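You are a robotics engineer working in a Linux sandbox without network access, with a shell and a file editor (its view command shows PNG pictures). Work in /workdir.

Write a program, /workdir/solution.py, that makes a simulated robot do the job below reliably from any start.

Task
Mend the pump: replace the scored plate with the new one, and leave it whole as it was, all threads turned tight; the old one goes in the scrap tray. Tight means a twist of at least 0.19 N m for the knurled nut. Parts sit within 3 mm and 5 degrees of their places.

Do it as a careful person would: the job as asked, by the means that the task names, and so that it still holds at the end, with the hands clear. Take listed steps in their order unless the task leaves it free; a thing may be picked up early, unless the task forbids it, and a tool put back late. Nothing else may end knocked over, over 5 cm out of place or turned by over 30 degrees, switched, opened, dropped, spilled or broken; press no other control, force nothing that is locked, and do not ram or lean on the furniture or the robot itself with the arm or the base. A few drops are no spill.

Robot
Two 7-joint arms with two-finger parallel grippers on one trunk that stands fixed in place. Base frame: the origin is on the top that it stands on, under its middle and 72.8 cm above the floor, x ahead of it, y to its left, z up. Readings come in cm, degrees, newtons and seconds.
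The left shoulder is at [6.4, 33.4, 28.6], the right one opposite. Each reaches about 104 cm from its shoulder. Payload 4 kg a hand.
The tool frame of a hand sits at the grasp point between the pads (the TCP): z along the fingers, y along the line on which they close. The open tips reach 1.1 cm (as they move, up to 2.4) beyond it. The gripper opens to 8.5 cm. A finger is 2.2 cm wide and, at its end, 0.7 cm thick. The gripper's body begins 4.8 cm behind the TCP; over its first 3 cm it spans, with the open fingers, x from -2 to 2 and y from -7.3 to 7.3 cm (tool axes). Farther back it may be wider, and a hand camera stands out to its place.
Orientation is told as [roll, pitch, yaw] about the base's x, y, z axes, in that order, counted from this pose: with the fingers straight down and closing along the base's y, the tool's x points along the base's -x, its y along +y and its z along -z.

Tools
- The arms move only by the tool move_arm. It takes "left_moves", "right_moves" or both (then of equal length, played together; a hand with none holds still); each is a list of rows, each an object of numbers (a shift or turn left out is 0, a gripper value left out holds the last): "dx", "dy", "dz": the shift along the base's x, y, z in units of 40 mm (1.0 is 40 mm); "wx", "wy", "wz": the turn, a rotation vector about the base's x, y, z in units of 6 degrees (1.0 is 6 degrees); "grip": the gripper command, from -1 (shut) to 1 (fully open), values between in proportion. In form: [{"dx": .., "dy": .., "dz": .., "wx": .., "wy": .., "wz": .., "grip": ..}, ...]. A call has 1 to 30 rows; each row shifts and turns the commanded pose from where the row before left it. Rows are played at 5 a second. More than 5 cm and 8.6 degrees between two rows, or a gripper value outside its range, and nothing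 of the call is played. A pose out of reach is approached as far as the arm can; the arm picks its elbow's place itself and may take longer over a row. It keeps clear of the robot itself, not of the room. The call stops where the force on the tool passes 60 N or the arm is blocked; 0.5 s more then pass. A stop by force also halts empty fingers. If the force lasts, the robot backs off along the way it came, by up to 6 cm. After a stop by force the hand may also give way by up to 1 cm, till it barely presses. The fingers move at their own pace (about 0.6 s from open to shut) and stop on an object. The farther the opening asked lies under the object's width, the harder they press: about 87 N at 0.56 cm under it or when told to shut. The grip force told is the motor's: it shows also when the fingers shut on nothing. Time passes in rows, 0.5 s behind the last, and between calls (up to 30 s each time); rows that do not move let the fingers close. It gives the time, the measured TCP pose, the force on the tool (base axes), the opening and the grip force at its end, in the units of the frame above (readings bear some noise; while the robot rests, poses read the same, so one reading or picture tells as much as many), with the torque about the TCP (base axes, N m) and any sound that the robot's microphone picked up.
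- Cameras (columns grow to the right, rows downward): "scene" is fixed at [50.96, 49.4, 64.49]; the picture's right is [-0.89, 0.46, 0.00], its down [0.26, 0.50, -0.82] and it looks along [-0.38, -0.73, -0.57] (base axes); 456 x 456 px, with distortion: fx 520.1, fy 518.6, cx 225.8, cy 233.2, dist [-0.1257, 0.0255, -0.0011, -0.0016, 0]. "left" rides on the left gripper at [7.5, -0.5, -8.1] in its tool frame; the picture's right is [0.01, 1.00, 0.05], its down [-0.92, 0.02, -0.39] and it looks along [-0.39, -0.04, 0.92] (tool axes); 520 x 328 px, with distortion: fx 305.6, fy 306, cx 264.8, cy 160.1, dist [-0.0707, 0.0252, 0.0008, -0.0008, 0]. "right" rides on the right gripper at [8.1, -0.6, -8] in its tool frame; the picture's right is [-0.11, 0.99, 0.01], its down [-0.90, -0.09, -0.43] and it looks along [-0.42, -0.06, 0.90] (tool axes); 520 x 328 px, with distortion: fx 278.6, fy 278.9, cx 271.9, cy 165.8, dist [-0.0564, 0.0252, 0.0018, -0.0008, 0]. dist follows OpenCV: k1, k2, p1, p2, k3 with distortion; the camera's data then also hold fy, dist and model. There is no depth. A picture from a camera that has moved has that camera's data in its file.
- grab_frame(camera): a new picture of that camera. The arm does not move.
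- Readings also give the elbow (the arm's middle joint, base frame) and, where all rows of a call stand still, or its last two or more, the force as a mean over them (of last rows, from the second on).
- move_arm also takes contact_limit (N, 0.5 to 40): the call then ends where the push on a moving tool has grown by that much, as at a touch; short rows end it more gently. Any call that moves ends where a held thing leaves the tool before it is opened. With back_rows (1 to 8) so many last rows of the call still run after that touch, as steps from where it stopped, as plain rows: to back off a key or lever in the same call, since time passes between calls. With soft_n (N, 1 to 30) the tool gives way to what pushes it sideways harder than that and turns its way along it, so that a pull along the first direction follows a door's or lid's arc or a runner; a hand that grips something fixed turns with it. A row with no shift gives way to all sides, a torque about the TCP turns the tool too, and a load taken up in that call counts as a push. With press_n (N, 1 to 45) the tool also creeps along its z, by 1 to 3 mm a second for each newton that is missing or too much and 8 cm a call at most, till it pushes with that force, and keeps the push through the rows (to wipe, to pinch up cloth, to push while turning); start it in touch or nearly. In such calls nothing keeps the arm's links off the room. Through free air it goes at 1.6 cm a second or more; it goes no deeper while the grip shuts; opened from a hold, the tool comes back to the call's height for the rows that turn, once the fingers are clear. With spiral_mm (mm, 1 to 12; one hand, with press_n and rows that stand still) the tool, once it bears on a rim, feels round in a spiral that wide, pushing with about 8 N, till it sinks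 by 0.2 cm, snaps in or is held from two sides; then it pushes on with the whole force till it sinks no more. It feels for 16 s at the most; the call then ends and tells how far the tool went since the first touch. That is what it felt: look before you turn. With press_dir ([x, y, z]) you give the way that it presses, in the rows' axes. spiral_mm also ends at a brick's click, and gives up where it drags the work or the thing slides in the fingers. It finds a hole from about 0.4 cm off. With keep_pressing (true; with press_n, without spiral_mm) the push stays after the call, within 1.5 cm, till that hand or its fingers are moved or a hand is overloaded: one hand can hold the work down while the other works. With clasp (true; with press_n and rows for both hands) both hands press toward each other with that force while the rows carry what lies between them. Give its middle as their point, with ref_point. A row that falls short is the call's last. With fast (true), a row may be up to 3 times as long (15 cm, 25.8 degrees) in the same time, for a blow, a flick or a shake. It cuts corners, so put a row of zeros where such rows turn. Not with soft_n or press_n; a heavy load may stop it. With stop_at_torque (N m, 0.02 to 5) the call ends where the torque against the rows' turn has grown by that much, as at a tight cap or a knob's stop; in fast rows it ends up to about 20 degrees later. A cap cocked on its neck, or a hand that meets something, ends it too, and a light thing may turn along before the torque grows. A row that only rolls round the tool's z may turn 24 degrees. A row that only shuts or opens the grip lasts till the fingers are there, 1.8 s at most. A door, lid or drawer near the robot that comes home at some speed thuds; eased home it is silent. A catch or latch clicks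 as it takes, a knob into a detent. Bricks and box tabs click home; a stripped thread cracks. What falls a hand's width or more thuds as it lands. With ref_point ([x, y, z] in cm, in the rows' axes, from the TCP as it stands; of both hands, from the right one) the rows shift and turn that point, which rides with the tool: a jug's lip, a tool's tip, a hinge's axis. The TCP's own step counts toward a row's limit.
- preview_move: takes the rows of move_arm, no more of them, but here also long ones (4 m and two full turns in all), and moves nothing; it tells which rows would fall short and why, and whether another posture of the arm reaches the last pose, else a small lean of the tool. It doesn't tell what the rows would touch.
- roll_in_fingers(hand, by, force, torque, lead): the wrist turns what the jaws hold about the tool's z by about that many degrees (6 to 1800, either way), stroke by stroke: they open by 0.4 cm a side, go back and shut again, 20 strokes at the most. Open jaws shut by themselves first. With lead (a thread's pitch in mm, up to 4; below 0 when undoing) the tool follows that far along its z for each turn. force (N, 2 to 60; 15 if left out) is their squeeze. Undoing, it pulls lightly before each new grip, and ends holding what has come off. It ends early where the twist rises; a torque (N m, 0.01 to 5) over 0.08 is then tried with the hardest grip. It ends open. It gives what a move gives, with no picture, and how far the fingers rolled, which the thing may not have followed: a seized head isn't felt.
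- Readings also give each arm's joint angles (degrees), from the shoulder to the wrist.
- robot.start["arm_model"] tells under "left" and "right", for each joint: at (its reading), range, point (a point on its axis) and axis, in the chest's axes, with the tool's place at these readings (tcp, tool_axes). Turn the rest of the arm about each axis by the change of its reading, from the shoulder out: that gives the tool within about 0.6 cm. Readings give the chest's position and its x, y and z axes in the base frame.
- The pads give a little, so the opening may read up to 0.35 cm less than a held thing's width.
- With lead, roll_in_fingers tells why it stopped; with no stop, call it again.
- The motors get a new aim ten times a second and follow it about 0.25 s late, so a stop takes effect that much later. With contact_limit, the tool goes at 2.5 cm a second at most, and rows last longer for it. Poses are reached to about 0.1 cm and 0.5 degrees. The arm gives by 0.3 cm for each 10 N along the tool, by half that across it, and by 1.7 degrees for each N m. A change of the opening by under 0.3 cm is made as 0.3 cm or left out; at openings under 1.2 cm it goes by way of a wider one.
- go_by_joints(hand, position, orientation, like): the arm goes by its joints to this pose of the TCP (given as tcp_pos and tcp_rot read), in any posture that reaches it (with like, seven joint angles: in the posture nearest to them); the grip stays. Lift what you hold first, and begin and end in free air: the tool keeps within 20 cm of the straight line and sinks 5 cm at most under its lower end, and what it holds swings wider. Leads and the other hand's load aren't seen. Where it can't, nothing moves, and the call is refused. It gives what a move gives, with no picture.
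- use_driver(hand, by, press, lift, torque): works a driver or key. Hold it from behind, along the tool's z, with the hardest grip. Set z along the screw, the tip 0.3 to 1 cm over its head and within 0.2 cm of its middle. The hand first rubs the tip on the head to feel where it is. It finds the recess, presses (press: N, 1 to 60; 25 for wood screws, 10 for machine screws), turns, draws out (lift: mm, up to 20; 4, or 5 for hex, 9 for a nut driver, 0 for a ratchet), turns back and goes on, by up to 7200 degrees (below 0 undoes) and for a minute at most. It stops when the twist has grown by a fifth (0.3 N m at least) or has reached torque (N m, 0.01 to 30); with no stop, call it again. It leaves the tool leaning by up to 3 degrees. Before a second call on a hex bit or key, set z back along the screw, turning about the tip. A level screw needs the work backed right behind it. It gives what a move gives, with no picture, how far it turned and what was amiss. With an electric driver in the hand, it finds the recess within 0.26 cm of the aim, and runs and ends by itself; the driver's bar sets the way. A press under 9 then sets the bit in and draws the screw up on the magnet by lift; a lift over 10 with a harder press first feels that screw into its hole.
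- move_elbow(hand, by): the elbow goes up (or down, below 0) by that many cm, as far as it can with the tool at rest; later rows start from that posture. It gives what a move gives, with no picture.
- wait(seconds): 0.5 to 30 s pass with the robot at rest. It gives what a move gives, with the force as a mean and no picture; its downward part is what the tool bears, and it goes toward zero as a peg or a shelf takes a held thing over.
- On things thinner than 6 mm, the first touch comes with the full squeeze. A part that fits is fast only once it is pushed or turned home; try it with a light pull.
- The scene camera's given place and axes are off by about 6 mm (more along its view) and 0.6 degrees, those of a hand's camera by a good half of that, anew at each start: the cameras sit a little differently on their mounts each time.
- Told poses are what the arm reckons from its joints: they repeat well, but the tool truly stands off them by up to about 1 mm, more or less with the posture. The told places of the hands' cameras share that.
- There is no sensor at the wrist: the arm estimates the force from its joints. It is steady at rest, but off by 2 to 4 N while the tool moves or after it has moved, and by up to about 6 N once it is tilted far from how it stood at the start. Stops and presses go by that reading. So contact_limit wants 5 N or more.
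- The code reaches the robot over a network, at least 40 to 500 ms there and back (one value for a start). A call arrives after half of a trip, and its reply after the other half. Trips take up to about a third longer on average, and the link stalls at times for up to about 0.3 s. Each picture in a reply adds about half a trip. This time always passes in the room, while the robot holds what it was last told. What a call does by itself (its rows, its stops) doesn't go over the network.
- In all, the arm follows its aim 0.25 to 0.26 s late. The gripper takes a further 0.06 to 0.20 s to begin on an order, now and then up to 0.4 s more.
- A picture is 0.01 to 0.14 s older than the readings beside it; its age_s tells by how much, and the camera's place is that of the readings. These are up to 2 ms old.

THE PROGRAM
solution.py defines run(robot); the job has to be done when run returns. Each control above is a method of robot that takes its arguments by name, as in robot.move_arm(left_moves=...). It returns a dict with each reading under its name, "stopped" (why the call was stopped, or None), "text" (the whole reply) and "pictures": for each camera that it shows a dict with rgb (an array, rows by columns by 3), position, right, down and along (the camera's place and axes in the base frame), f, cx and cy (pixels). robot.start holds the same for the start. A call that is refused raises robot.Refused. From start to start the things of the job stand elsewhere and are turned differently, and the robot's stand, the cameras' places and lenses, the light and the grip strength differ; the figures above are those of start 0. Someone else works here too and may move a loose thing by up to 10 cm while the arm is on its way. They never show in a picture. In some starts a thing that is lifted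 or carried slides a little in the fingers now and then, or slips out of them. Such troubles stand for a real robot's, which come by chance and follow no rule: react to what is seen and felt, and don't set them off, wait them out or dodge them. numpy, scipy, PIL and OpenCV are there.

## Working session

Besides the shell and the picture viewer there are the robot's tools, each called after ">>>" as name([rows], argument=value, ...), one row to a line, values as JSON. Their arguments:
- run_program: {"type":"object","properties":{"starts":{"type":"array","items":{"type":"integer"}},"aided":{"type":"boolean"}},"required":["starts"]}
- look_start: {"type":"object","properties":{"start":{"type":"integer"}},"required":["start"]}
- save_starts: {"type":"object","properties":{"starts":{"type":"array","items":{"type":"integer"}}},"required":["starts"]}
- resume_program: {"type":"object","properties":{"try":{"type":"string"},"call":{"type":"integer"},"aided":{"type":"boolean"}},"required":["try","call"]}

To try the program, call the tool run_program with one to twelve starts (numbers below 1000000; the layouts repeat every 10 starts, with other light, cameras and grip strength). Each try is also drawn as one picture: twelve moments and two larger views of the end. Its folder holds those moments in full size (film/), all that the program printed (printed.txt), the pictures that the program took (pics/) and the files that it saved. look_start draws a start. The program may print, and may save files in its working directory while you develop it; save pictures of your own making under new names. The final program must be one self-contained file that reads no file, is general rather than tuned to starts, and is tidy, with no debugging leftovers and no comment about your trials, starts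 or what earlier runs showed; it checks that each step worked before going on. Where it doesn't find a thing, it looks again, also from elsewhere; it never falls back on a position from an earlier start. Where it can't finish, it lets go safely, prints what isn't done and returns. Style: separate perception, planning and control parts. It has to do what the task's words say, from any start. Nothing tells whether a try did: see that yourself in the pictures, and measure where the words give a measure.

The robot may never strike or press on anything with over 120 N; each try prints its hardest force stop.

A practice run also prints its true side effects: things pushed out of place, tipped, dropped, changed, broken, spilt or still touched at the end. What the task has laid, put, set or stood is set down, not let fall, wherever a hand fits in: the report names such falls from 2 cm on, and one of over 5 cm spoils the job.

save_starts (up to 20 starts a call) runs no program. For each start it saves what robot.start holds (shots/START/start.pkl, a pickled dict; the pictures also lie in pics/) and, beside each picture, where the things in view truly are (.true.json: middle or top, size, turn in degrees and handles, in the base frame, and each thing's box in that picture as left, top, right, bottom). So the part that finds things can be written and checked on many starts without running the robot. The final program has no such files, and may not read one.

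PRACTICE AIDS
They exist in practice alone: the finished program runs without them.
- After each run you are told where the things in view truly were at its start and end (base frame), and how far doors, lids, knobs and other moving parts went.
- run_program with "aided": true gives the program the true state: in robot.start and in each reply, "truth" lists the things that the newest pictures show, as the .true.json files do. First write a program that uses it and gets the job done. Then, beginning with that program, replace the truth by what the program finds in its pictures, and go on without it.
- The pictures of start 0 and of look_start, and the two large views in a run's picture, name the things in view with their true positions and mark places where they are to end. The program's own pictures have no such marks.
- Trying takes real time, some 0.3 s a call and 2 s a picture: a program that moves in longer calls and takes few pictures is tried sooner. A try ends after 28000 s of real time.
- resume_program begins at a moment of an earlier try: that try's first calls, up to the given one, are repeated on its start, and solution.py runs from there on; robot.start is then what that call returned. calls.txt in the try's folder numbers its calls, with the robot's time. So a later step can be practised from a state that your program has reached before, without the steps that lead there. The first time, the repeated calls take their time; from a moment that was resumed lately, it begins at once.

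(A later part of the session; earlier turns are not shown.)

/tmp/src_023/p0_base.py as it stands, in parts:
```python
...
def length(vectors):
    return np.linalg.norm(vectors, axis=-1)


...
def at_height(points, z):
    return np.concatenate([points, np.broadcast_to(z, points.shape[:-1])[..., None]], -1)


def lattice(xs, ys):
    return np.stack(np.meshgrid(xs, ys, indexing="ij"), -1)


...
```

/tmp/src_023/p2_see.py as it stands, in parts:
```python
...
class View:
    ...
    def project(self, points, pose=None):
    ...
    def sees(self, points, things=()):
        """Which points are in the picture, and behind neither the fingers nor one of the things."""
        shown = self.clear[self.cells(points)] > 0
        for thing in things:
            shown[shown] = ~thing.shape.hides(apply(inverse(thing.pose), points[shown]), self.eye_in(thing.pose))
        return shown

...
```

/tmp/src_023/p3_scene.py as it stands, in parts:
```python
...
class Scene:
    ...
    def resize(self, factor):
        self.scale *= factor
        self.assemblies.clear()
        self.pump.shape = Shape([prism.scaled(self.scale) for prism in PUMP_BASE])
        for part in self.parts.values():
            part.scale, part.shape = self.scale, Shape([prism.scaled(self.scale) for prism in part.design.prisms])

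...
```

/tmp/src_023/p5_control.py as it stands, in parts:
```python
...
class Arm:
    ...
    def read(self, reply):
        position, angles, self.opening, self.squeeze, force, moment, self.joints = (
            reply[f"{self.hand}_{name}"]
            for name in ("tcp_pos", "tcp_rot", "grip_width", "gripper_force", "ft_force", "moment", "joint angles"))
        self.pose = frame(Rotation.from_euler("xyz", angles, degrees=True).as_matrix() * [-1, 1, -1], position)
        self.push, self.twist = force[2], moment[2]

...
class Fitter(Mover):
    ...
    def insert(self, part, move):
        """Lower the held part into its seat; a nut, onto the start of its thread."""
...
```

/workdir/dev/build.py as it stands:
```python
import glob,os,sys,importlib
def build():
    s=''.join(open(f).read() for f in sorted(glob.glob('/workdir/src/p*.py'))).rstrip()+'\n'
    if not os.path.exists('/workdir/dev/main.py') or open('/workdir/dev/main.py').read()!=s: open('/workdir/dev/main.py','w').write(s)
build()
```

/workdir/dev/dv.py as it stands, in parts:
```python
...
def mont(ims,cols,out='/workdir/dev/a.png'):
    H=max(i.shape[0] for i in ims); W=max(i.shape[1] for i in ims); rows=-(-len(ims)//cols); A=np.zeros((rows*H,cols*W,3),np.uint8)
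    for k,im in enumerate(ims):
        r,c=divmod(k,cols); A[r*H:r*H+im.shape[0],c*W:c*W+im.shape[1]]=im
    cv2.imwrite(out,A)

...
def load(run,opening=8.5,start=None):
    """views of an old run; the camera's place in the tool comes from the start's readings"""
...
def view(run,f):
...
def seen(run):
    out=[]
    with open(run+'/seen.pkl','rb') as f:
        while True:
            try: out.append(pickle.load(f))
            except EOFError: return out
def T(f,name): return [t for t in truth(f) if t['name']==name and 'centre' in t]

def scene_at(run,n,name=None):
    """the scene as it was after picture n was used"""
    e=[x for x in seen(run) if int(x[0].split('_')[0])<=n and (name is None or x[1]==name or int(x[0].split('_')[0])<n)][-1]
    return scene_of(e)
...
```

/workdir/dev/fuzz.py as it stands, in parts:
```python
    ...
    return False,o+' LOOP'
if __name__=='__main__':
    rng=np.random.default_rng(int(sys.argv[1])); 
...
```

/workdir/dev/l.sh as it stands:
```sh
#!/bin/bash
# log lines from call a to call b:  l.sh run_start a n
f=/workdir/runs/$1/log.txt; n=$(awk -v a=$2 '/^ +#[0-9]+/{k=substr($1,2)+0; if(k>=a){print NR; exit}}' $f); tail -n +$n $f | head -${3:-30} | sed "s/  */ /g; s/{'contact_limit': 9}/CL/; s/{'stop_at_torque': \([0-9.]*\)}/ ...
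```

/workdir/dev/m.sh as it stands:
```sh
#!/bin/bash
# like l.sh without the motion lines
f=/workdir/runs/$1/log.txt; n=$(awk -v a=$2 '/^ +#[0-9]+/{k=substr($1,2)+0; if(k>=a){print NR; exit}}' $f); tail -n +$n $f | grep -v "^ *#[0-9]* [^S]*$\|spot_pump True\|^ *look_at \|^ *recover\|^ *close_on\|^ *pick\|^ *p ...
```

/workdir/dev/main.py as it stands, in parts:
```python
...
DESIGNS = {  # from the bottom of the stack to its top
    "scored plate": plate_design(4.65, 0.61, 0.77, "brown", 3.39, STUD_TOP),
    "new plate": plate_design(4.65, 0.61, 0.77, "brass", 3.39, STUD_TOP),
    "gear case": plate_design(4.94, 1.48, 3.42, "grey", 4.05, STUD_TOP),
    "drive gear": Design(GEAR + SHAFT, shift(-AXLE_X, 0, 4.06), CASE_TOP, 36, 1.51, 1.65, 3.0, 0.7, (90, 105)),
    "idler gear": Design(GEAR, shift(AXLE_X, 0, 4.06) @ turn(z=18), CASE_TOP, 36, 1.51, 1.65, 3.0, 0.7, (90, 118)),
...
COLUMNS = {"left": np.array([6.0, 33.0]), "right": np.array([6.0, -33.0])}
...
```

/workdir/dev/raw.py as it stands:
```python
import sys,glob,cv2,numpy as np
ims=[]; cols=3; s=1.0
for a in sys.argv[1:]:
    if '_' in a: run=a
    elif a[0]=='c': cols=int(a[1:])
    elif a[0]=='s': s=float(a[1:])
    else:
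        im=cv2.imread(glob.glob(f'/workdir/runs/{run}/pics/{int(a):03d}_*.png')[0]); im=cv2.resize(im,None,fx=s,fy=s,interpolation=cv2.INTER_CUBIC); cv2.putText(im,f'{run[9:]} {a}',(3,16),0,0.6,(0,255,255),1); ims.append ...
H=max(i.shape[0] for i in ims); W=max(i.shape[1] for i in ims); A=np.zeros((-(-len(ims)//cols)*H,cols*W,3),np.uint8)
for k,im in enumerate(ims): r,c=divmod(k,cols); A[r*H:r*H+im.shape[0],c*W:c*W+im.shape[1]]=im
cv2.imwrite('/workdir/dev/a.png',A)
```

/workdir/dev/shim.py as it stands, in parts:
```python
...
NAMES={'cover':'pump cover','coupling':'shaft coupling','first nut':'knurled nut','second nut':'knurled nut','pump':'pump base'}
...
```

View /workdir/dev/a.png

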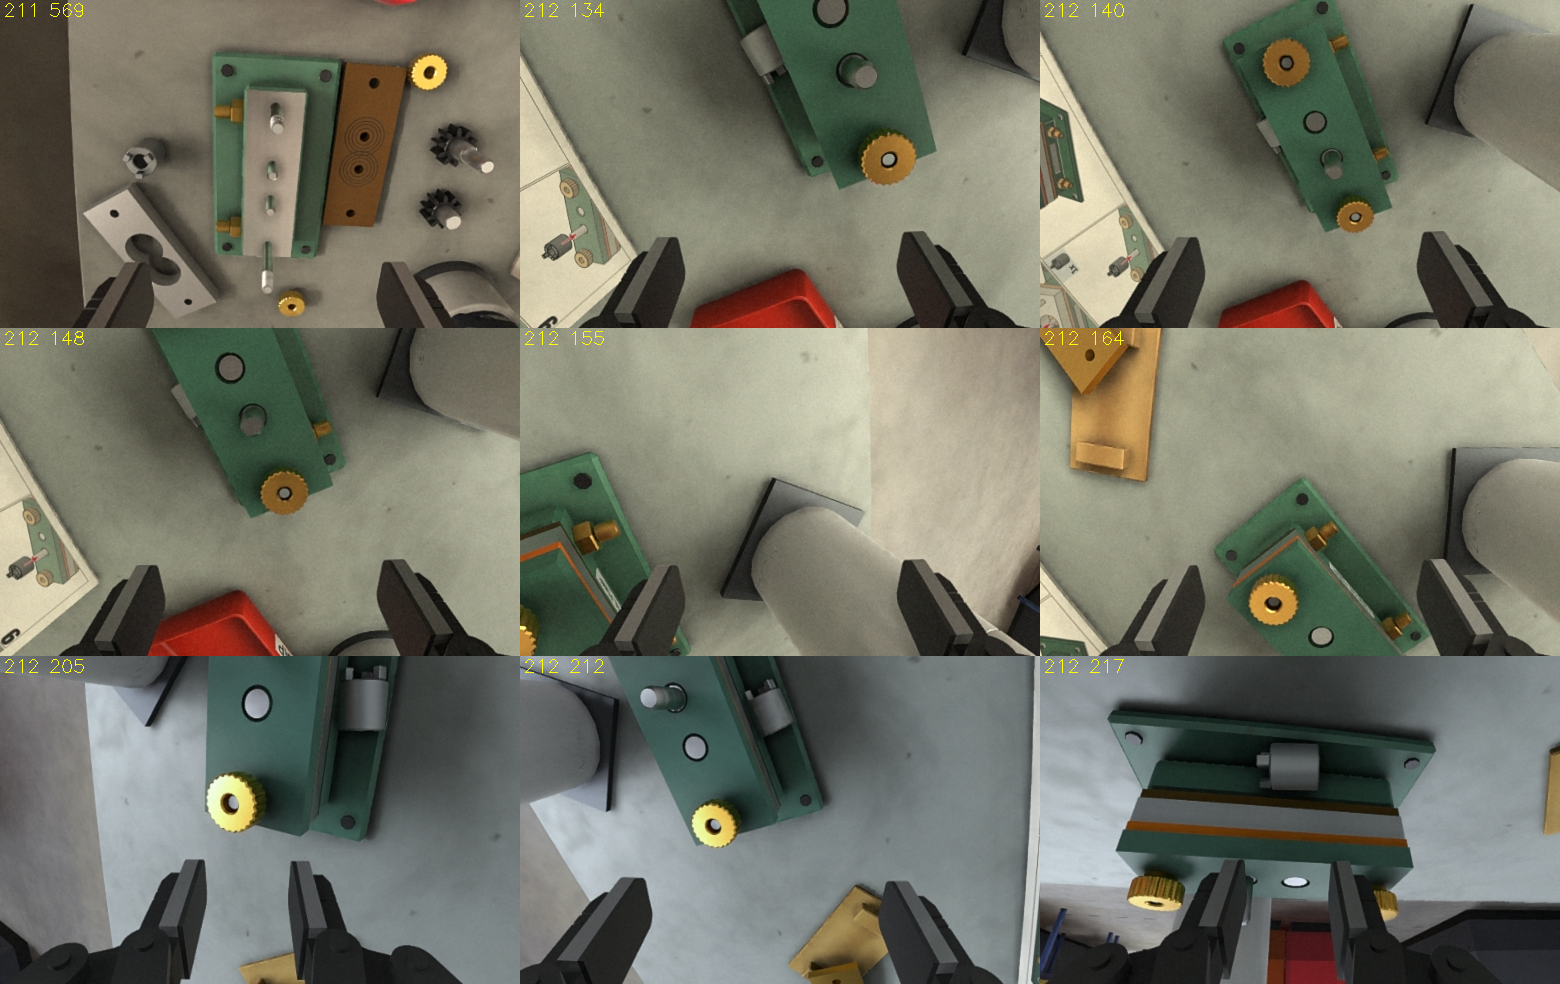

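```bash
cd /workdir && bash dev/m.sh 023_start213 1545 9; echo; bash dev/m.sh 023_start213 747 10; echo; bash dev/m.sh 023_start214 357 8; echo; bash dev/m.sh 023_start214 1125 26; echo;  bash dev/m.sh 023_start215 1125 14 200
```

```text
 1617r spot first nut True 0.56/0.57/0.57x3 seated (18.06,23.18,6.98 h85.1 t0.0) rise -0.04 ERR [-0.04 0.08 0.02] yaw 2.1 tt 0
STEP #1547 t=2767 real=4455,313MB fit coupling
 plan move coupling seat Move(13,right,seat,(23.47,27.73,7.02 h-140.5 t0.0))
 1621r spot coupling True 0.03/0.59/0.34x45 loose (11.77,34.12,-0.21 h-169.3 t0.0) ERR [-0.03 0.12 0.11] yaw 0.7 tt 0
MISHAP #1551 the coupling has moved
 plan move coupling seat Move(inf,None,None,None)
 shove coupling
 plan shove coupling right Move(inf,left,None,(11.51,30.63,-0.21 h-169.3 t0.0))
MISHAP #1551 no hand can get at the coupling

MISHAP #747 a part slipped out of the fingers
 look_at_pump
 find new plate
 815r spot new plate True 0.70/0.70/0.69x5 loose (5.43,12.73,-0.21 h-144.8 t0.0) ERR [-0.07 0.13 0.1 ] yaw 0.2 tt 0
 815r spot idler gear True 0.64/0.65/0.65x5 loose (13.99,5.04,-0.21 h-1.1 t0.0) ERR [-0.11 0.04 0.13] yaw -0.1 tt 0
 plan move new plate seat Move(34,right,seat,(22.42,27.12,3.17 h-139.4 t0.0))
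 819r spot new plate True 0.79/0.79/0.78x5 loose (5.39,12.69,-0.22 h-144.8 t0.0) ERR [-0.11 0.09 0.08] yaw 0.2 tt 0
 822r spot new plate True 0.84/0.84/0.83x5 loose (5.43,12.71,-0.23 h-144.8 t0.0) ERR [-0.07 0.11 0.07] yaw 0.2 tt 0
 #765 1533.1 r 2 [5.5 12.89 2.69] [-0.2 -4.9 -145 ] F [-1 -1 4] Mz -0.07 w 4.12 0.9 q [84 44 -7 100 1 38 -54] STOP stopped in row 1 (right hand): the 
MISHAP #765 the fingers didn't close on the new plate

MISHAP #357 a part slipped out of the fingers
 look_at_pump
 find cover
 411l spot cover True 0.12/0.53/0.48x10 loose (17.30,-14.73,2.46 h102.9 t17.3) ERR [8.53 2.43 2.89] yaw 12.9 tt 0
 411l spot second nut True 0.70/0.73/0.71x8 loose (28.00,-12.97,-0.47 h77.0 t0.0) ERR [-0 -0.07 -0.02] yaw 3.0 tt 0
 411l spot coupling True 0.69/0.69/0.69x5 loose (29.94,-19.05,-0.47 h-168.3 t0.0) ERR [0.04 -0.05 -0.03] yaw 0.7 tt 0
 plan move cover bench Move(inf,None,None,None)
 shove cover

 1190l spot_held first nut True 0.43/0.48/0.17x19 held (23.92,0.19,1.59 h130.9 t1.8) ERR [0.11 -0.39 0.24] yaw 4.9 tt 0
 plan move first nut seat Move(5,left,seat,(17.69,-8.26,6.91 h101.8 t0.0))
 insert first nut Move(5,left,seat,(17.69,-8.26,6.91 h101.8 t0.0))
INJECTED DROP
MISHAP #1129 a part slipped out of the fingers
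 look_at_pump
 find first nut
 1201l spot first nut False 0.02/0.27/0.00x48 lost (17.77,-8.24,7.78 h101.8 t0.4) ERR [-2.24 11.26 0.93] yaw -4.2 tt 0
 1213l spot first nut True 0.62/0.74/0.62x8 loose (22.20,-39.01,0.33 h68.9 t8.4) ERR [2.28 -19.58 -6.53] yaw -7.1 tt 0
 1213l spot scored plate True 0.86/0.86/0.43x5 loose (22.64,-40.38,-0.04 h-70.9 t1.1) ERR [0.04 0.02 0.07] yaw 0.1 tt 0
 plan move first nut seat Move(18,left,seat,(17.70,-8.28,6.90 h-48.3 t0.0))
 1217l spot first nut True 0.58/0.65/0.54x7 loose (22.06,-38.77,-0.08 h74.7 t19.4) ERR [2.14 -19.51 -6.97] yaw -1.3 tt 0
MISHAP #1157 the arm fell short
 plan move first nut seat Move(51,left,seat,(17.70,-8.28,6.90 h26.7 t0.0))
 1224l spot first nut True 0.64/0.64/0.00x4 loose (22.07,-38.82,0.05 h74.6 t18.8) ERR [2.14 -19.55 -6.84] yaw -1.4 tt 0
 1228l spot first nut True 0.59/0.59/0.41x4 loose (22.09,-38.82,-0.12 h74.3 t18.1) ERR [2.13 -19.55 -7.01] yaw -1.7 tt 0
MISHAP #1168 the arm fell short
 plan move first nut seat Move(inf,None,None,None)
 shove first nut
 plan shove first nut left Move(-139,left,None,(29.25,-31.84,-0.12 h74.3 t18.1))
 1237l spot first nut True 0.61/0.70/0.68x7 loose (22.19,-38.67,-0.44 h67.8 t22.8) ERR [2.14 -19.46 -7.35] yaw 6.8 tt 0
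 #1179 1947.7 l 26 {'contact_limit': 18} [26.29 -35.09 3.08] [7.6 13.6 74.6] F [0 0 1] Mz -0.14 w 0.76 0.0 q [65 67 -5 47 -11 61 44] STOP stopped in r
 find first nut
 1249l spot first nut True 0.04/0.75/0.62x44 loose (24.97,-39.48,-0.48 h73.3 t10.6) ERR [4.97 -19.84 -7.34] yaw -2.7 tt 0
 plan move first nut seat Move(inf,None,None,None)
 shove first nut

MISHAP #1125 a part slipped out of the fingers
 look_at_pump
 find first nut
 1199l spot first nut False 0.01/0.61/0.39x55 lost (14.33,-6.67,6.82 h-49.1 t0.1) ERR [3.83 11.33 0.05] yaw -7.1 tt 0
 PREVIEW left hand would fall short: row 14 (row 14: the arm would meet the robot's body; short by 0.9 cm and 1.0 degrees; another posture of the arm reaches the last pose)
MISHAP #1142 the arm has no way to where it is needed
 1209l spot first nut True 0.07/0.68/0.60x47 loose (-30.27,-7.76,-0.42 h-61.2 t11.6) ERR [-40.66 10.14 -7.21] yaw -4.2 tt 0
 plan move first nut seat Move(101,left,seat,(11.42,-6.99,6.85 h-65.0 t0.0))
 #1147 1805.1 l 30 [-29.26 -8.38 23.94] [5 -9.4 104.6] F [4 -4 3] Mz -0.35 w 8.61 4.1 q [94 61 -86 67 52 93 -88] STOP stopped in row 26 (left hand): the force on the tool passed 
MISHAP #1147 the arm was stopped
 plan move first nut seat Move(101,left,seat,(11.42,-6.99,6.85 h-65.0 t0.0))
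 #1151 1811.3 l 26 [-29.53 -8.05 23.26] [4.3 -10.6 104.8] F [1 -3 4] Mz -0.15 w 8.55 2.5 q [95 61 -84 66 50 93 -88] STOP stopped in row 15 (left hand): the force on the tool passed 
MISHAP #1151 the arm was stopped
 plan move first nut seat Move(101,left,seat,(11.42,-6.99,6.85 h-65.0 t0.0))
```

```bash
cd /workdir && python dev/raw.py 023_start213 1621 822 023_start214 411 1201 1213 023_start215 1199 1209 023_start217 $(bash dev/m.sh 023_start217 96 40 | grep "spot coupling" | awk '{print $1+0}' | head -2 | tr '\n' ' '); grep "#765" runs/023_start213/log.txt | cut -c150-300; grep "^764" runs/023_start213/calls.txt | cut -c1-400; bash dev/m.sh 023_start217 96 16
```

```text
 row 1 (right hand): the force on the tool passed   

764 1531.7 s move_arm
MISHAP #96 a part slipped out of the fingers
 look_at_pump
 find coupling
 130l spot coupling False 0.04/0.37/0.23x37 lost (23.71,-19.93,-0.21 h101.1 t0.1) ERR [-132.69 -109.43 72.28] yaw -5.9 tt 90
 137l match_pump 0.42 (16.40,-15.71,-0.22 h82.1 t0.0)
 137l spot coupling False 0.00/0.38/0.07x46 lost (11.32,-24.81,0.47 h154.1 t98.2) ERR [-145.07 -112.74 71.15] yaw 47.1 tt 90
 148l match_pump 0.48 (16.39,-15.68,-0.21 h82.0 t0.0)
 148l spot coupling True 0.00/0.55/0.09x49 loose (20.77,-22.21,5.89 h179.4 t87.6) ERR [-137.21 -111.49 76.86] yaw -47.6 tt 90
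 plan move coupling bench Move(303,left,bench,(26.42,-24.78,1.06 h-0.6 t90.0))
 153l spot coupling False 0.06/0.26/0.13x43 loose (20.77,-22.21,5.89 h179.4 t87.6) ERR [-137.21 -111.49 76.86] yaw -47.6 tt 90
MISHAP #125 the coupling isn't where it was
 find coupling
 158l spot coupling False 0.00/0.32/0.25x37 lost (20.77,-22.21,5.89 h179.4 t87.6) ERR [-137.21 -111.49 76.86] yaw -47.6 tt 90
 165l spot coupling False 0.19/0.29/0.17x34 lost (15.02,-22.87,8.80 h49.0 t92.5) ERR [-140.49 -111.05 79.63] yaw -58.0 tt 90
 174l spot coupling False 0.38/0.38/0.30x52 lost (-11.71,-7.87,0.84 h-93.9 t93.1) ERR [-168.19 -98.95 71.66] yaw 39.1 tt 90
 181l spot coupling False 0.13/0.24/0.12x37 lost (19.74,-26.20,1.70 h146.0 t82.9) ERR [-136.55 -114.12 72.79] yaw 39.0 tt 90
```

View /workdir/dev/a.png

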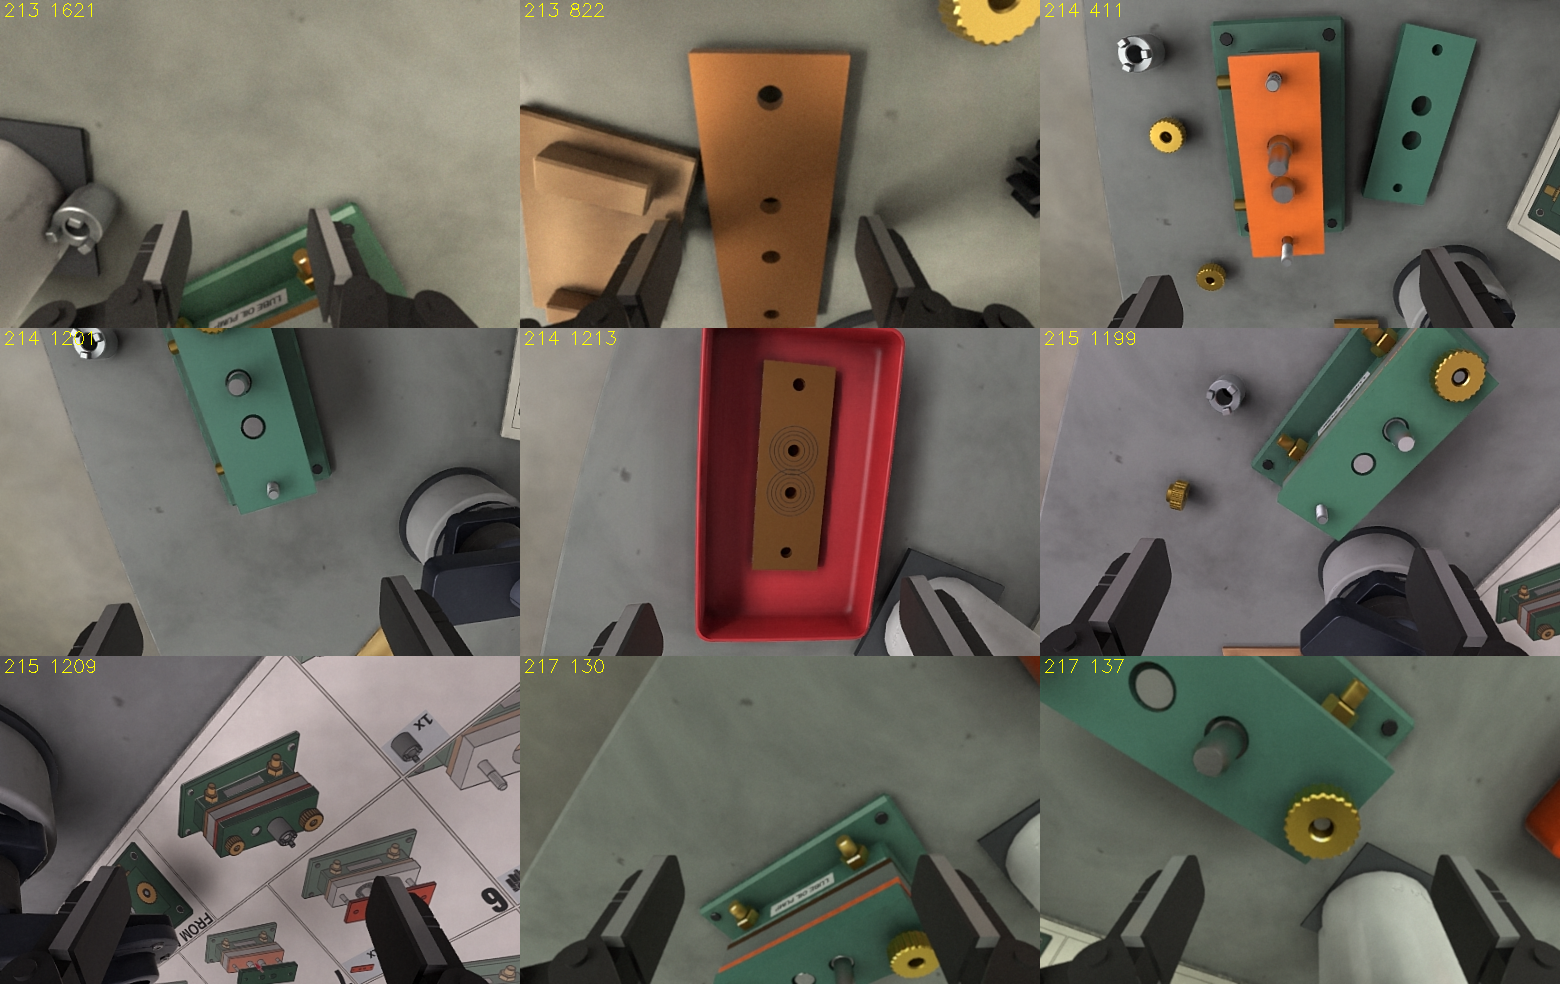

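```bash
cd /workdir && bash dev/m.sh 023_start216 105 200 140 | grep -v "match_pump\|STOP stopped\|^ find\|^ shove\|look_at_pump" | head -48 | sed 's/would fall short//; s/the arm would meet the robot.s body/BODY/; s/yaw [-0-9.]* //'
```

```text
MISHAP #105 a part slipped out of the fingers
 141l spot coupling True 0.08/0.56/0.00x46 loose (15.01,-20.14,9.05 h-104.7 t177.7) ERR [-20.76 5.76 6.32] tt 90
 plan move coupling bench Move(338,left,bench,(28.39,2.48,1.26 h165.3 t90.0))
 146l spot coupling True 0.28/0.46/0.27x46 loose (12.88,-11.89,6.49 h33.2 t80.4) ERR [-22.24 15.39 5.55] tt 90
MISHAP #119 the coupling has moved
 plan move coupling bench Move(inf,None,None,None)
 plan shove coupling left Move(inf,left,None,(15.80,-9.98,6.49 h33.2 t80.4))
MISHAP #119 no hand can get at the coupling
 150l spot coupling False 0.03/0.32/0.16x46 lost (12.88,-11.89,6.49 h33.2 t80.4) ERR [-22.24 15.39 5.55] tt 90
 159l spot coupling False 0.23/0.33/0.12x49 lost (1.48,-2.41,2.98 h129.7 t141.3) ERR [-35.13 23.79 0.59] tt 90
 167l spot coupling False 0.06/0.27/0.10x37 lost (5.11,-1.56,0.31 h58.7 t83.4) ERR [-29.11 24.01 -0.72] tt 90
 175l spot coupling False 0.25/0.33/0.22x32 lost (23.96,-38.10,1.35 h-99.4 t91.6) ERR [-13.17 -12.72 0.11] tt 90
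 181l spot coupling False 0.15/0.32/0.15x52 lost (-2.24,-0.30,0.72 h152.5 t88.0) ERR [-37.98 27.12 -0.42] tt 90
 188l spot coupling False 0.28/0.35/0.19x34 lost (41.94,-24.85,1.79 h157.7 t87.4) ERR [4.72 1.13 0.66] tt 90
 196l spot coupling False 0.13/0.23/0.08x34 lost (5.12,-29.10,1.49 h174.3 t92.8) ERR [-31.75 -4.18 0.22] tt 90
 PREVIEW left hand : row 10, 11, 12, 13, 14, 15, 16, 17, 18, 19, 20 (row 10: BODY; short by 0
MISHAP #166 the arm has no way to where it is needed
 PREVIEW left hand : row 11, 12, 13, 14, 18, 19, 20, 21, 22, 23, 24, 25, 26, 27, 28, 29, 30 (row 11: the arm would meet the 
MISHAP #168 the arm has no way to where it is needed
 PREVIEW left hand : row 8, 9, 10, 11, 12, 13, 14, 15, 18, 19, 20, 21, 22, 23, 24, 25, 26 (row 8: the arm would meet the rob
MISHAP #170 the arm has no way to where it is needed
 211l spot coupling False 0.07/0.30/0.12x40 lost (7.26,-1.65,1.43 h165.0 t94.6) ERR [-29.95 24.49 0.1 ] tt 90
 218l spot coupling False 0.18/0.25/0.11x34 lost (42.30,-24.09,3.04 h-103.9 t97.4) ERR [5.08 1.77 1.65] tt 90
 225l spot coupling False 0.15/0.23/0.15x40 lost (24.85,2.28,0.43 h122.3 t86.4) ERR [-11.72 29.43 -0.67] tt 90
 231l spot coupling False 0.30/0.41/0.31x46 lost (25.23,-47.33,2.53 h-110.0 t163.9) ERR [-10.77 -21.73 -0.14] tt 90
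 238l spot coupling False 0.21/0.28/0.12x28 lost (10.86,39.25,1.06 h-30.7 t90.9) ERR [-24.85 63.62 -0.16] tt 90
 calibrate
 calib [0.06 0.35 0.48] [0.34 -0.1 -0.11] (14.35,-14.56,-0.02 h-83.6 t0.0) 1.0
 283r spot coupling False 0.07/0.35/0.25x35 lost (-10.15,-60.99,3.40 h101.8 t173.7) ERR [-45.72 -35.2 0.68] tt 90
 PREVIEW right hand : row 27, 28, 29, 30 (row 27: the arm would meet the other arm; short by 3.6 cm and 5.0 degrees; another
MISHAP #247 the arm has no way to where it is needed
 PREVIEW right hand : row 28, 29 (row 28: the arm would meet the other arm; short by 4.7 cm and 7.0 degrees; another posture
MISHAP #249 the arm has no way to where it is needed
 302r spot coupling False 0.22/0.22/0.11x34 lost (24.61,-51.16,3.39 h103.4 t107.0) ERR [-11.52 -23.86 1.74] tt 90
 311r spot coupling False 0.06/0.16/0.10x37 lost (22.56,19.44,4.62 h-144.6 t89.7) ERR [-13.95 46.64 3.42] tt 90
 317r spot coupling False 0.10/0.42/0.11x37 lost (42.93,-5.22,1.24 h-99.7 t81.3) ERR [6.89 19.2 0.27] tt 90
 326r spot coupling False 0.14/0.24/0.11x37 lost (59.87,-39.10,1.16 h160.8 t79.7) ERR [23.04 -12.21 0.23] tt 90
 PREVIEW right hand : row 6 (row 6: joint 6 at its end (1 is at the shoulder); short by 2.2 cm and 5.0 degrees; another post
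MISHAP #286 the arm has no way to where it is needed
 PREVIEW right hand : row 6 (row 6: joint 6 at its end (1 is at the shoulder); short by 1.1 cm and 2.0 degrees; another post
MISHAP #287 the arm has no way to where it is needed
 336r spot coupling False 0.16/0.23/0.10x37 lost (50.35,24.79,0.45 h158.7 t64.5) ERR [15.33 51.89 -0.09] tt 90
 344r spot coupling False 0.03/0.33/0.16x37 lost (16.07,-83.05,1.01 h81.4 t89.9) ERR [-18.84 -55.84 -0.19] tt 90
 354r spot coupling False 0.11/0.29/0.18x43 lost (6.50,52.10,0.84 h110.3 t90.2) ERR [-28.09 79.06 -0.37] tt 90
MISHAP #314 the arm was stopped
 364r spot coupling False 0.08/0.34/0.31x52 lost (12.88,-11.89,6.49 h33.2 t80.4) ERR [-22.24 15.39 5.55] tt 90
 371r spot coupling True 0.59/0.59/0.39x4 loose (9.98,-5.88,0.60 h-76.6 t88.0) ERR [-25.53 18.5 -0.54] tt 90
 plan move coupling bench Move(inf,None,None,None)
```

```bash
cd /workdir && f(){ bash dev/m.sh $1 $2 200 135 | grep -v "match_pump\|STOP stopped\|^ find\|^ shove\|look_at_pump" | head -$3 | sed 's/would fall short//; s/the arm would meet the robot.s body/BODY/; s/yaw [-0-9.]* //'; echo; }; f 023_start210 950 5; bash dev/l.sh 023_start210 992 9 150; f 023_start219 1335 7; f 023_start219 1366 8; f 023_start219 693 8
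```

```text
 1010l spot cover True 0.74/0.74/0.74x1 seated (20.06,-22.88,5.58 h94.3 t0.0) rise -0.03
STEP #951 t=1485 real=2613,313MB fit second nut
 plan move second nut seat Move(4,left,seat,(20.47,-28.77,6.79 h19.0 t0.0))
 1014l spot second nut True 0.02/0.55/0.26x45 loose (20.13,-33.79,0.63 h139.1 t179.1)
MISHAP #955 the second nut has moved

 #992 1535.3 l 9 [25.52 -39.08 4.89] [2.6 10.9 145.9] F [-1 0 3] Mz 0.15 w 8.52 0.1 q [81 69 16 38 -10 64 -39] 
 #993 1536.6 l 2 [25.53 -39.07 4.89] [2.6 10.9 145.9] F [-1 0 3] Mz 0.15 w 5.12 0.1 q [81 69 16 38 -10 64 -39] 
 1054 spot second nut True 0.47/0.49/0.42x4 loose (25.66,-39.34,-0.81 h136.6 t18.1) ERR [0.08 -0.03 0.02] yaw 4.6 tt 180 0.1s
 #995 1538.4 l 3 [25.91 -39.15 5.4 ] [4.1 0.8 145.7] F [-1 1 0] Mz 0.09 w 5.12 0.1 q [74 82 28 3 -31 92 -38] ['left hand out of reach, approached as f
 #996 1539.1 l 2 [25.93 -39.14 5.39] [4.1 0.8 145.7] F [-1 1 0] Mz 0.1 w 5.12 0.1 q [74 82 28 3 -31 92 -38] ['left hand out of reach, approached as fa
 #997 1539.9 l 2 [26 -39 5.33] [4.2 0.5 145.7] F [-3 1 2] Mz 0.04 w 5.12 0.1 q [74 83 29 2 -32 92 -38] ['left hand out of reach, approached as far as 
MISHAP #997 the arm fell short
 recover
 plan move second nut seat Move(34,left,seat,(20.49,-28.82,6.78 h4.0 t0.0)) 0.0s
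MISHAP #1335 a part slipped out of the fingers
 1412r spot first nut True 0.13/0.63/0.59x46 loose (19.59,-0.02,-1.19 h119.6 t24.0) ERR [-0.24 -0.28 -0.43] tt 0
 1412r spot coupling True 0.56/0.56/0.53x5 loose (24.06,-8.73,-0.72 h-104.5 t0.0) ERR [0.06 0.27 0.07] tt 0
 plan move first nut seat Move(inf,None,None,None)
 plan shove first nut right Move(inf,None,None,None)
MISHAP #1344 no hand can get at the first nut
 1415r spot first nut True 0.62/0.63/0.63x4 loose (19.47,0.05,-1.21 h124.6 t25.3) ERR [-0.31 -0.24 -0.45] tt 0

 1436r spot first nut True 0.55/0.66/0.49x45 loose (20.01,0.62,-0.72 h128.0 t0.0) ERR [0.01 0.12 0.11] tt 0
 1436r spot coupling True 0.52/0.53/0.52x5 loose (24.05,-8.70,-0.72 h-104.7 t0.0) ERR [0.05 0.3 0.07] tt 0
 plan move first nut seat Move(1,right,seat,(13.99,0.15,6.38 h116.1 t0.0))
 1440r spot first nut True 0.51/0.56/0.56x5 loose (19.89,0.58,-0.72 h128.0 t0.0) ERR [-0.11 0.08 0.11] tt 0
 1442r spot first nut False 0.00/0.46/0.30x52 loose (19.89,0.58,-0.72 h128.0 t0.0) ERR [-0.11 0.08 0.11] tt 0
MISHAP #1374 the first nut isn't where it was
 1448r spot first nut True 0.61/0.65/0.21x50 loose (19.95,0.59,-0.72 h134.6 t0.0) ERR [-0.05 0.09 0.11] tt 0
 1448r spot coupling True 0.45/0.47/0.10x43 loose (23.97,-8.74,-0.72 h-104.6 t0.0) ERR [-0.03 0.26 0.07] tt 0

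MISHAP #693 a part slipped out of the fingers
 759l spot new plate True 0.10/0.76/0.31x8 loose (17.65,-20.73,0.01 h-80.0 t5.8) ERR [0.03 -0.06 0.1 ] tt 7
 759l spot coupling True 0.49/0.50/0.32x45 loose (23.94,-9.15,-0.79 h-104.4 t0.0) ERR [-0.06 -0.15 -0 ] tt 0
 plan move new plate seat Move(36,left,seat,(14.23,5.59,2.53 h-93.1 t0.0))
 763l spot new plate True 0.82/0.83/0.22x5 loose (17.66,-20.68,-0.04 h-80.2 t7.4) ERR [0.03 -0 0.06] tt 7
MISHAP #710 the fingers didn't get round the new plate
 plan move new plate seat Move(80,left,seat,(14.23,5.59,2.53 h-93.1 t0.0))
 773l spot new plate True 0.83/0.83/0.23x5 loose (17.66,-20.68,-0.01 h-80.2 t6.9) ERR [0.03 -0.01 0.08] tt 7
```

```bash
cd /workdir && cat > dev/ds.py <<'E'
"""pictures in which a stray round part is in view"""
import sys; sys.path.insert(0,'/workdir/dev')
from dv import *
def cases(pattern):
    out=[]
    for run in sorted(glob.glob(pattern)):
        for e in seen(run):
            if e[1] not in DESIGNS or not DESIGNS[e[1]].tipped: continue
            if any(n==e[1] and st=='held' for n,_,st in e[4]): continue
            ts=[t for t in T(run+'/pics/'+e[0],shim.NAMES.get(e[1],e[1])) if (t.get('tilt') or 0)>20 and t['centre'][2]>-5]
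            if ts: out.append((run,e,ts[0]))
    return out
if __name__=='__main__':
    ims=[]
    for run,e,t in cases('runs/023_start*'):
        v=view(run,e[0]); c=np.array(t['centre'])
        if not v.sees(c[None])[0] or length(c-v.eye)>40: continue
        q=v.project(c); r=int(2.6*300/length(c-v.eye)); im=cv2.resize(cv2.getRectSubPix(v.picture['rgb'][...,::-1].copy(),(2*r,2*r),tuple(map(float,q))),(150,150),interpolation=cv2.INTER_CUBIC)
        cv2.putText(im,f"{run[-3:]} {e[0].split('_')[0]} t{t['tilt']}",(2,12),0,0.45,(0,255,255),1); ims.append(im)
    print(len(ims),t); mont(ims[:70],10)
E
python dev/ds.py; for s in 210 216 219; do python - <<E
import json,glob
f=sorted(glob.glob('runs/023_start$s/pics/*.true.json'),key=lambda f:int(f.split('/')[-1].split('_')[0]))[-1]; print([(t['name'],t.get('tilt')) for t in json.load(open(f)) if t.get('tilt')])
E
done
```

```text
60 {'name': 'shaft coupling', 'centre': [35.7, -1.4, 0.4], 'size': [2.4, 2.4, 3.1], 'yaw': -18.0, 'tilt': 90, 'foot_top_z': [-1.3, 2.0]}
[('gear case', 180), ('pump cover', 180)]
[('new plate', 180), ('gear case', 180)]
[('gear case', 180)]
```

View /workdir/dev/a.png

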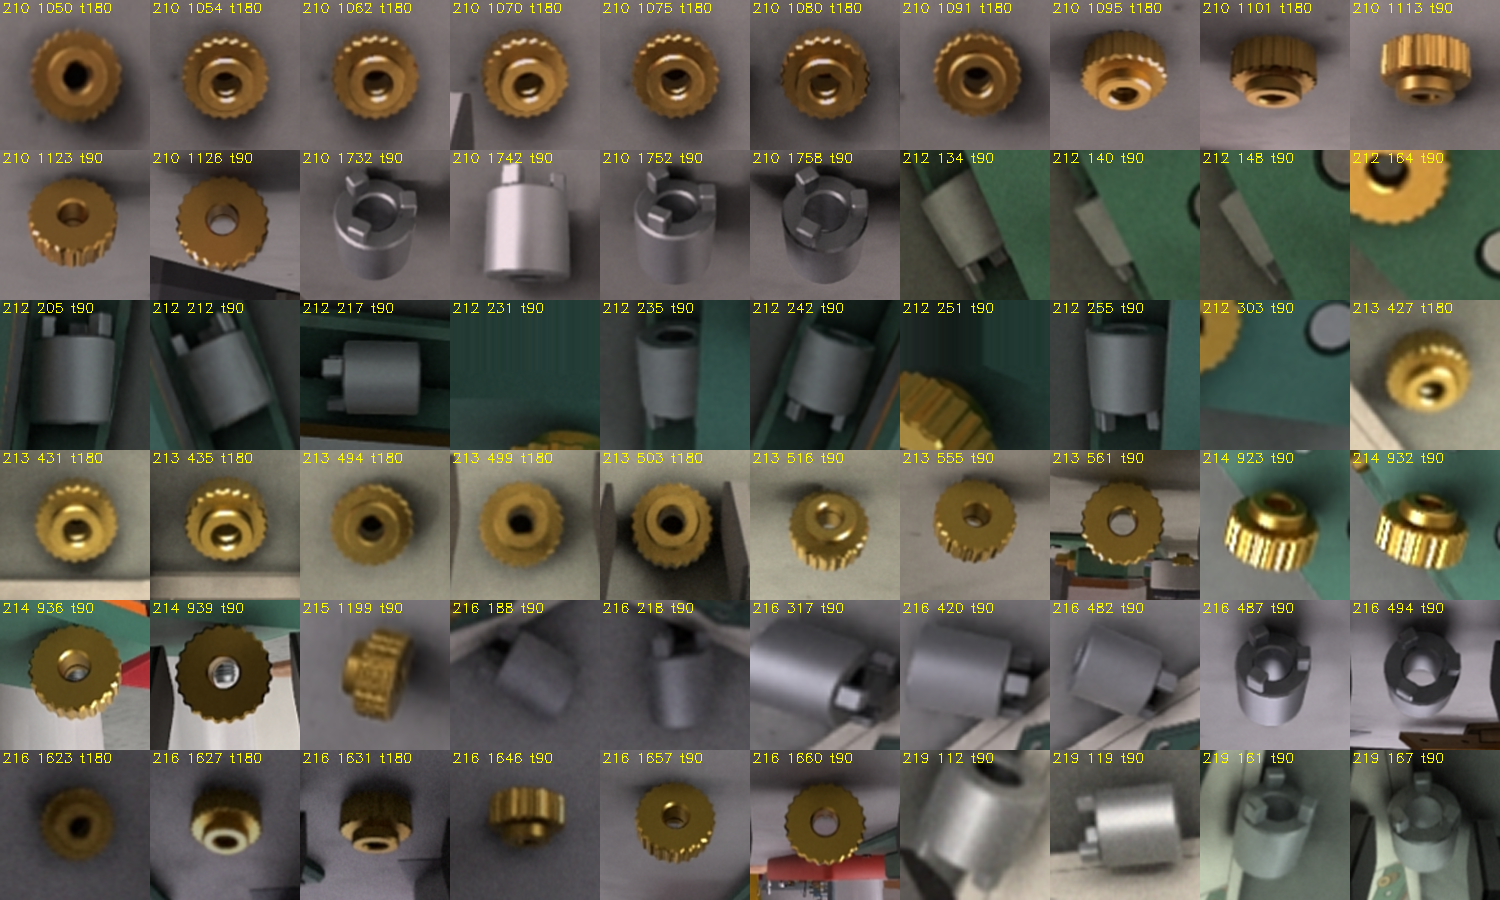

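```bash
cd /workdir && python - <<'E'
import json,glob
for run in sorted(glob.glob('runs/02[03]_start*')):
    last={}; o=[]
    for f in sorted(glob.glob(run+'/pics/*.true.json'),key=lambda f:int(f.split('/')[-1].split('_')[0])):
        for t in json.load(open(f)):
            if t['name'] in('gear case','pump cover','new plate','seal plate') and 'tilt' in t:
                k=(t['tilt'] or 0)>120
                if k!=last.get(t['name'],False): o.append((f.split('/')[-1].split('_')[0],t['name'],t['tilt']))
                last[t['name']]=k
    if o: print(run[5:],o)
E
```

```text
020_start206 [('531', 'gear case', 161)]
023_start210 [('1039', 'gear case', 180), ('1039', 'pump cover', 180)]
023_start216 [('952', 'gear case', 180), ('1045', 'new plate', 180)]
023_start219 [('641', 'gear case', 180)]
```

```bash
cd /workdir && grep "spot new plate" runs/023_start216/log.txt | awk '{print $1,$NF=="" ? "" : $(NF-1)}' | tr '\n' ' '; grep "spot cover" runs/023_start210/log.txt | awk '{print $1,$(NF-1)}' | tr '\n' ' '; ls runs/023_start210/pics/*.true.json | wc -l; ls runs/023_start210/pics/*.png | wc -l
```

```text
098_left.png 24 1018_right.png 23 1021_right.png 16 1030_right.png 16 1033_right.png 16 1049_right.png 180 1061_left.png 180 1066_left.png 180 1079_left.png 180 431_left.png -0.01 434_left.png -0.02 445_left.png t0.0) 718_right.png t0.0) 971_left.png t0.0) 974_left.png t0.0) 988_left.png t0.0) 992_left.png t0.0) 997_left.png t0.0) 1010_left.png -0.03 295
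427
```

```bash
cd /workdir && python dev/raw.py s0.8 023_start216 1030 1061 1079 023_start210 431 974 1010
```

```text
(no output)
```

View /workdir/dev/a.png

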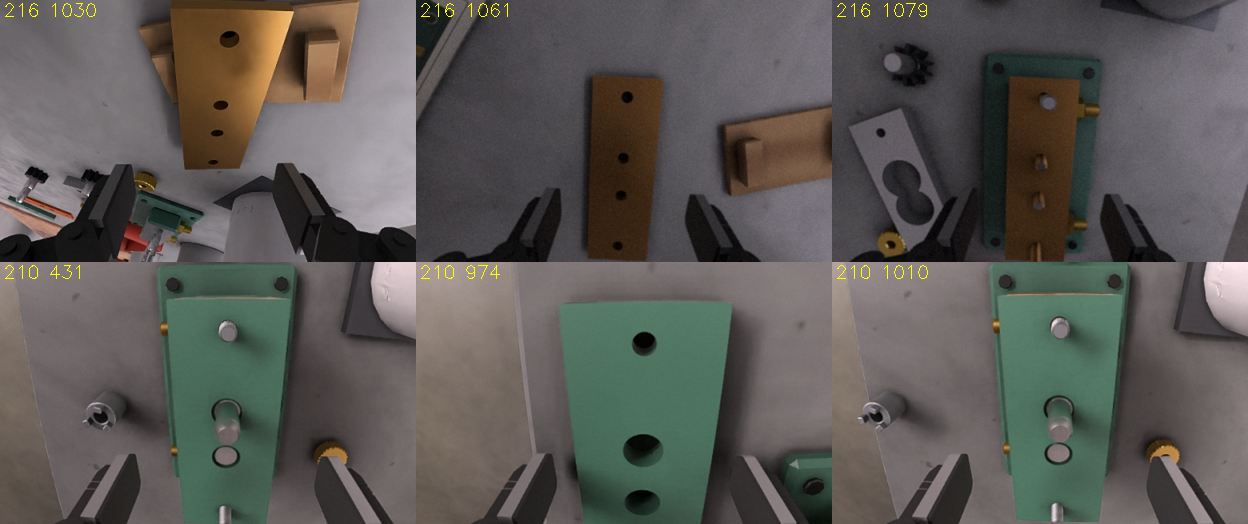

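```bash
cd /workdir && g(){ bash dev/l.sh 023_start$1 $2 $3 175 | sed 's/stopped in row//; s/ hand)//; s/Mz [-0-9.]* //'; echo; }; g 216 313 2; g 216 1129 6; g 216 1596 7; g 217 205 6;  g 212 317 3; grep -h "leaflet" runs/023_start21[67]/pics/01*.true.json | python -c "
import sys,re
print(set(re.findall(r'\{\"name\": \"pump leaflet\"[^}]*\}',sys.stdin.read())))"
```

```text
 #313 605.7 r 27 [68.14 0.62 17.36] [36.5 10.7 -142.5] F [-23 6 4] w 8.51 0.0 q [48 58 10 50 31 69 -19] 
 #314 606.6 r 3 [68.05 0.96 17.74] [36.7 13.3 -142.3] F [-2 -2 4] w 8.51 0.3 q [49 56 11 53 31 66 -21] STOP  2 (right: the force on the tool passed

 #1129 1944.1 l 7 [19.98 19.76 15.87] [6.2 10.6 30.7] F [-2 -1 3] w 8.51 0.0 q [40 6 9 135 -10 50 125] 
 1195 spot drive gear False 0.12/0.32/0.20x34 lost (14.52,19.43,5.06 h-0.1 t112.0) 2.2s
 look_at [65.97 -12.99 2.77] 30
 #1132 1952.5 l 28 [64.74 -5.01 22.94] [24.4 -17.5 -134.1] F [-2 -1 2] w 8.51 0.0 q [42 50 45 62 -63 74 -46] STOP  27 (left: the force on the tool 
MISHAP #1132 the arm was stopped
 recover

 #1597 2612.1 r 10 CL [27.15 -22.05 2.78] [-0.2 45.1 131.2] F [-1 1 1] w 2.61 16.7 q [104 56 38 138 20 20 -142] STOP  9 (right: force 
 #1598 2613.2 r 3 CL [27.14 -22.18 2.74] [-0.3 45.5 130.9] F [-2 -1 0] w 2.61 17.0 q [104 56 38 138 20 20 -142] STOP  3 (right: the arm was blocke
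 #1599 2614.4 r 2 [27.14 -22.18 2.74] [-0.3 45.5 130.9] F [-2 -1 -0] w 5.05 0.1 q [104 56 38 138 20 20 -142] 
 #1600 2615.0 r 4 [27.14 -22.18 2.74] [-0.3 45.5 130.9] F [-2 -1 0] w 5.05 0.1 q [104 56 38 138 20 20 -142] STOP  1 (right: the arm was blocked (f
MISHAP #1600 the arm was stopped
 #1601 2616.6 r 5 [27.47 -23.13 6.3 ] [-0.3 45.4 130.9] F [-3 -3 -0] w 5.05 0.0 q [105 50 42 141 22 23 -139] 
 1673 spot first nut True 0.55/0.56/0.54x5 loose (27.98,-23.15,-0.02 h-7.4 t0.0) ERR [-0.02 -0.15 0.02] yaw -6.4 tt 0 0.1s

 #207 423.1 r 30 [-25.31 -4.14 23.91] [0.2 -11.4 -102.6] F [1 1 1] w 8.51 0.1 q [134 24 5 90 -11 74 -48] 
 #208 425.0 r 16 [-25.27 -4.08 21.22] [0.8 -9.3 -102.5] F [2 -2 6] w 8.51 1.3 q [135 25 4 93 -9 68 -50] STOP  7 (right: the force on the tool passe
MISHAP #208 the arm was stopped
 recover
 look_at_pump
 look_at [16.51 -15.63 4.37] 28 None

 #318 587.6 r 22 [50.88 9.93 15.64] [21 -18.1 -106.7] F [-13 -9 0] w 8.52 0.1 q [55 58 -4 47 28 87 15] 
 #319 588.5 r 2 [50.7 9.78 15.6 ] [21.4 -18.2 -106.5] F [-1 1 1] w 8.52 0.1 q [55 57 -4 48 29 86 15] STOP  2 (right: the force on the tool passed 
MISHAP #319 the arm was stopped

set()
```

```bash
cd /workdir && cat > /tmp/t3.py <<'E'
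import sys; sys.path.insert(0,'/workdir/dev')
from dv import *
ims=[]
for run,n,h in (('212',155,'right'),('212',164,'right'),('213',1621,'left'),('212',212,'right'),('214',1213,'right')):
    run='runs/023_start'+run; sc=scene_at(run,n); v=view(run,n)
    P=at_height(lattice(np.arange(10,-10,-0.07),np.arange(10,-10,-0.07))+COLUMNS[h],sc.level+0.6); q=v.project(P).astype(np.float32)
    im=cv2.remap(v.picture['rgb'][...,::-1].copy(),q,None,cv2.INTER_LINEAR)
    for k in range(-8,9,4):
        a=int((10-k)/0.07); cv2.line(im,(a,0),(a,300),(0,255,255),1); cv2.line(im,(0,a),(300,a),(0,255,255),1)
    ims.append(im); print(sc.level)
mont(ims,5)
import pickle; st=pickle.load(open('shots/0/start.pkl','rb')); print(st['arm_model']['left']['point'][0],st['arm_model']['right']['point'][0])
E
python /tmp/t3.py
```

```text
-0.5445180011304722
-0.5390395010461355
-0.2307928588860504
-0.5267342120432859
-0.46887253933396034
[6.0, 33.0, -12.83] [6.0, -33.0, -12.83]
```

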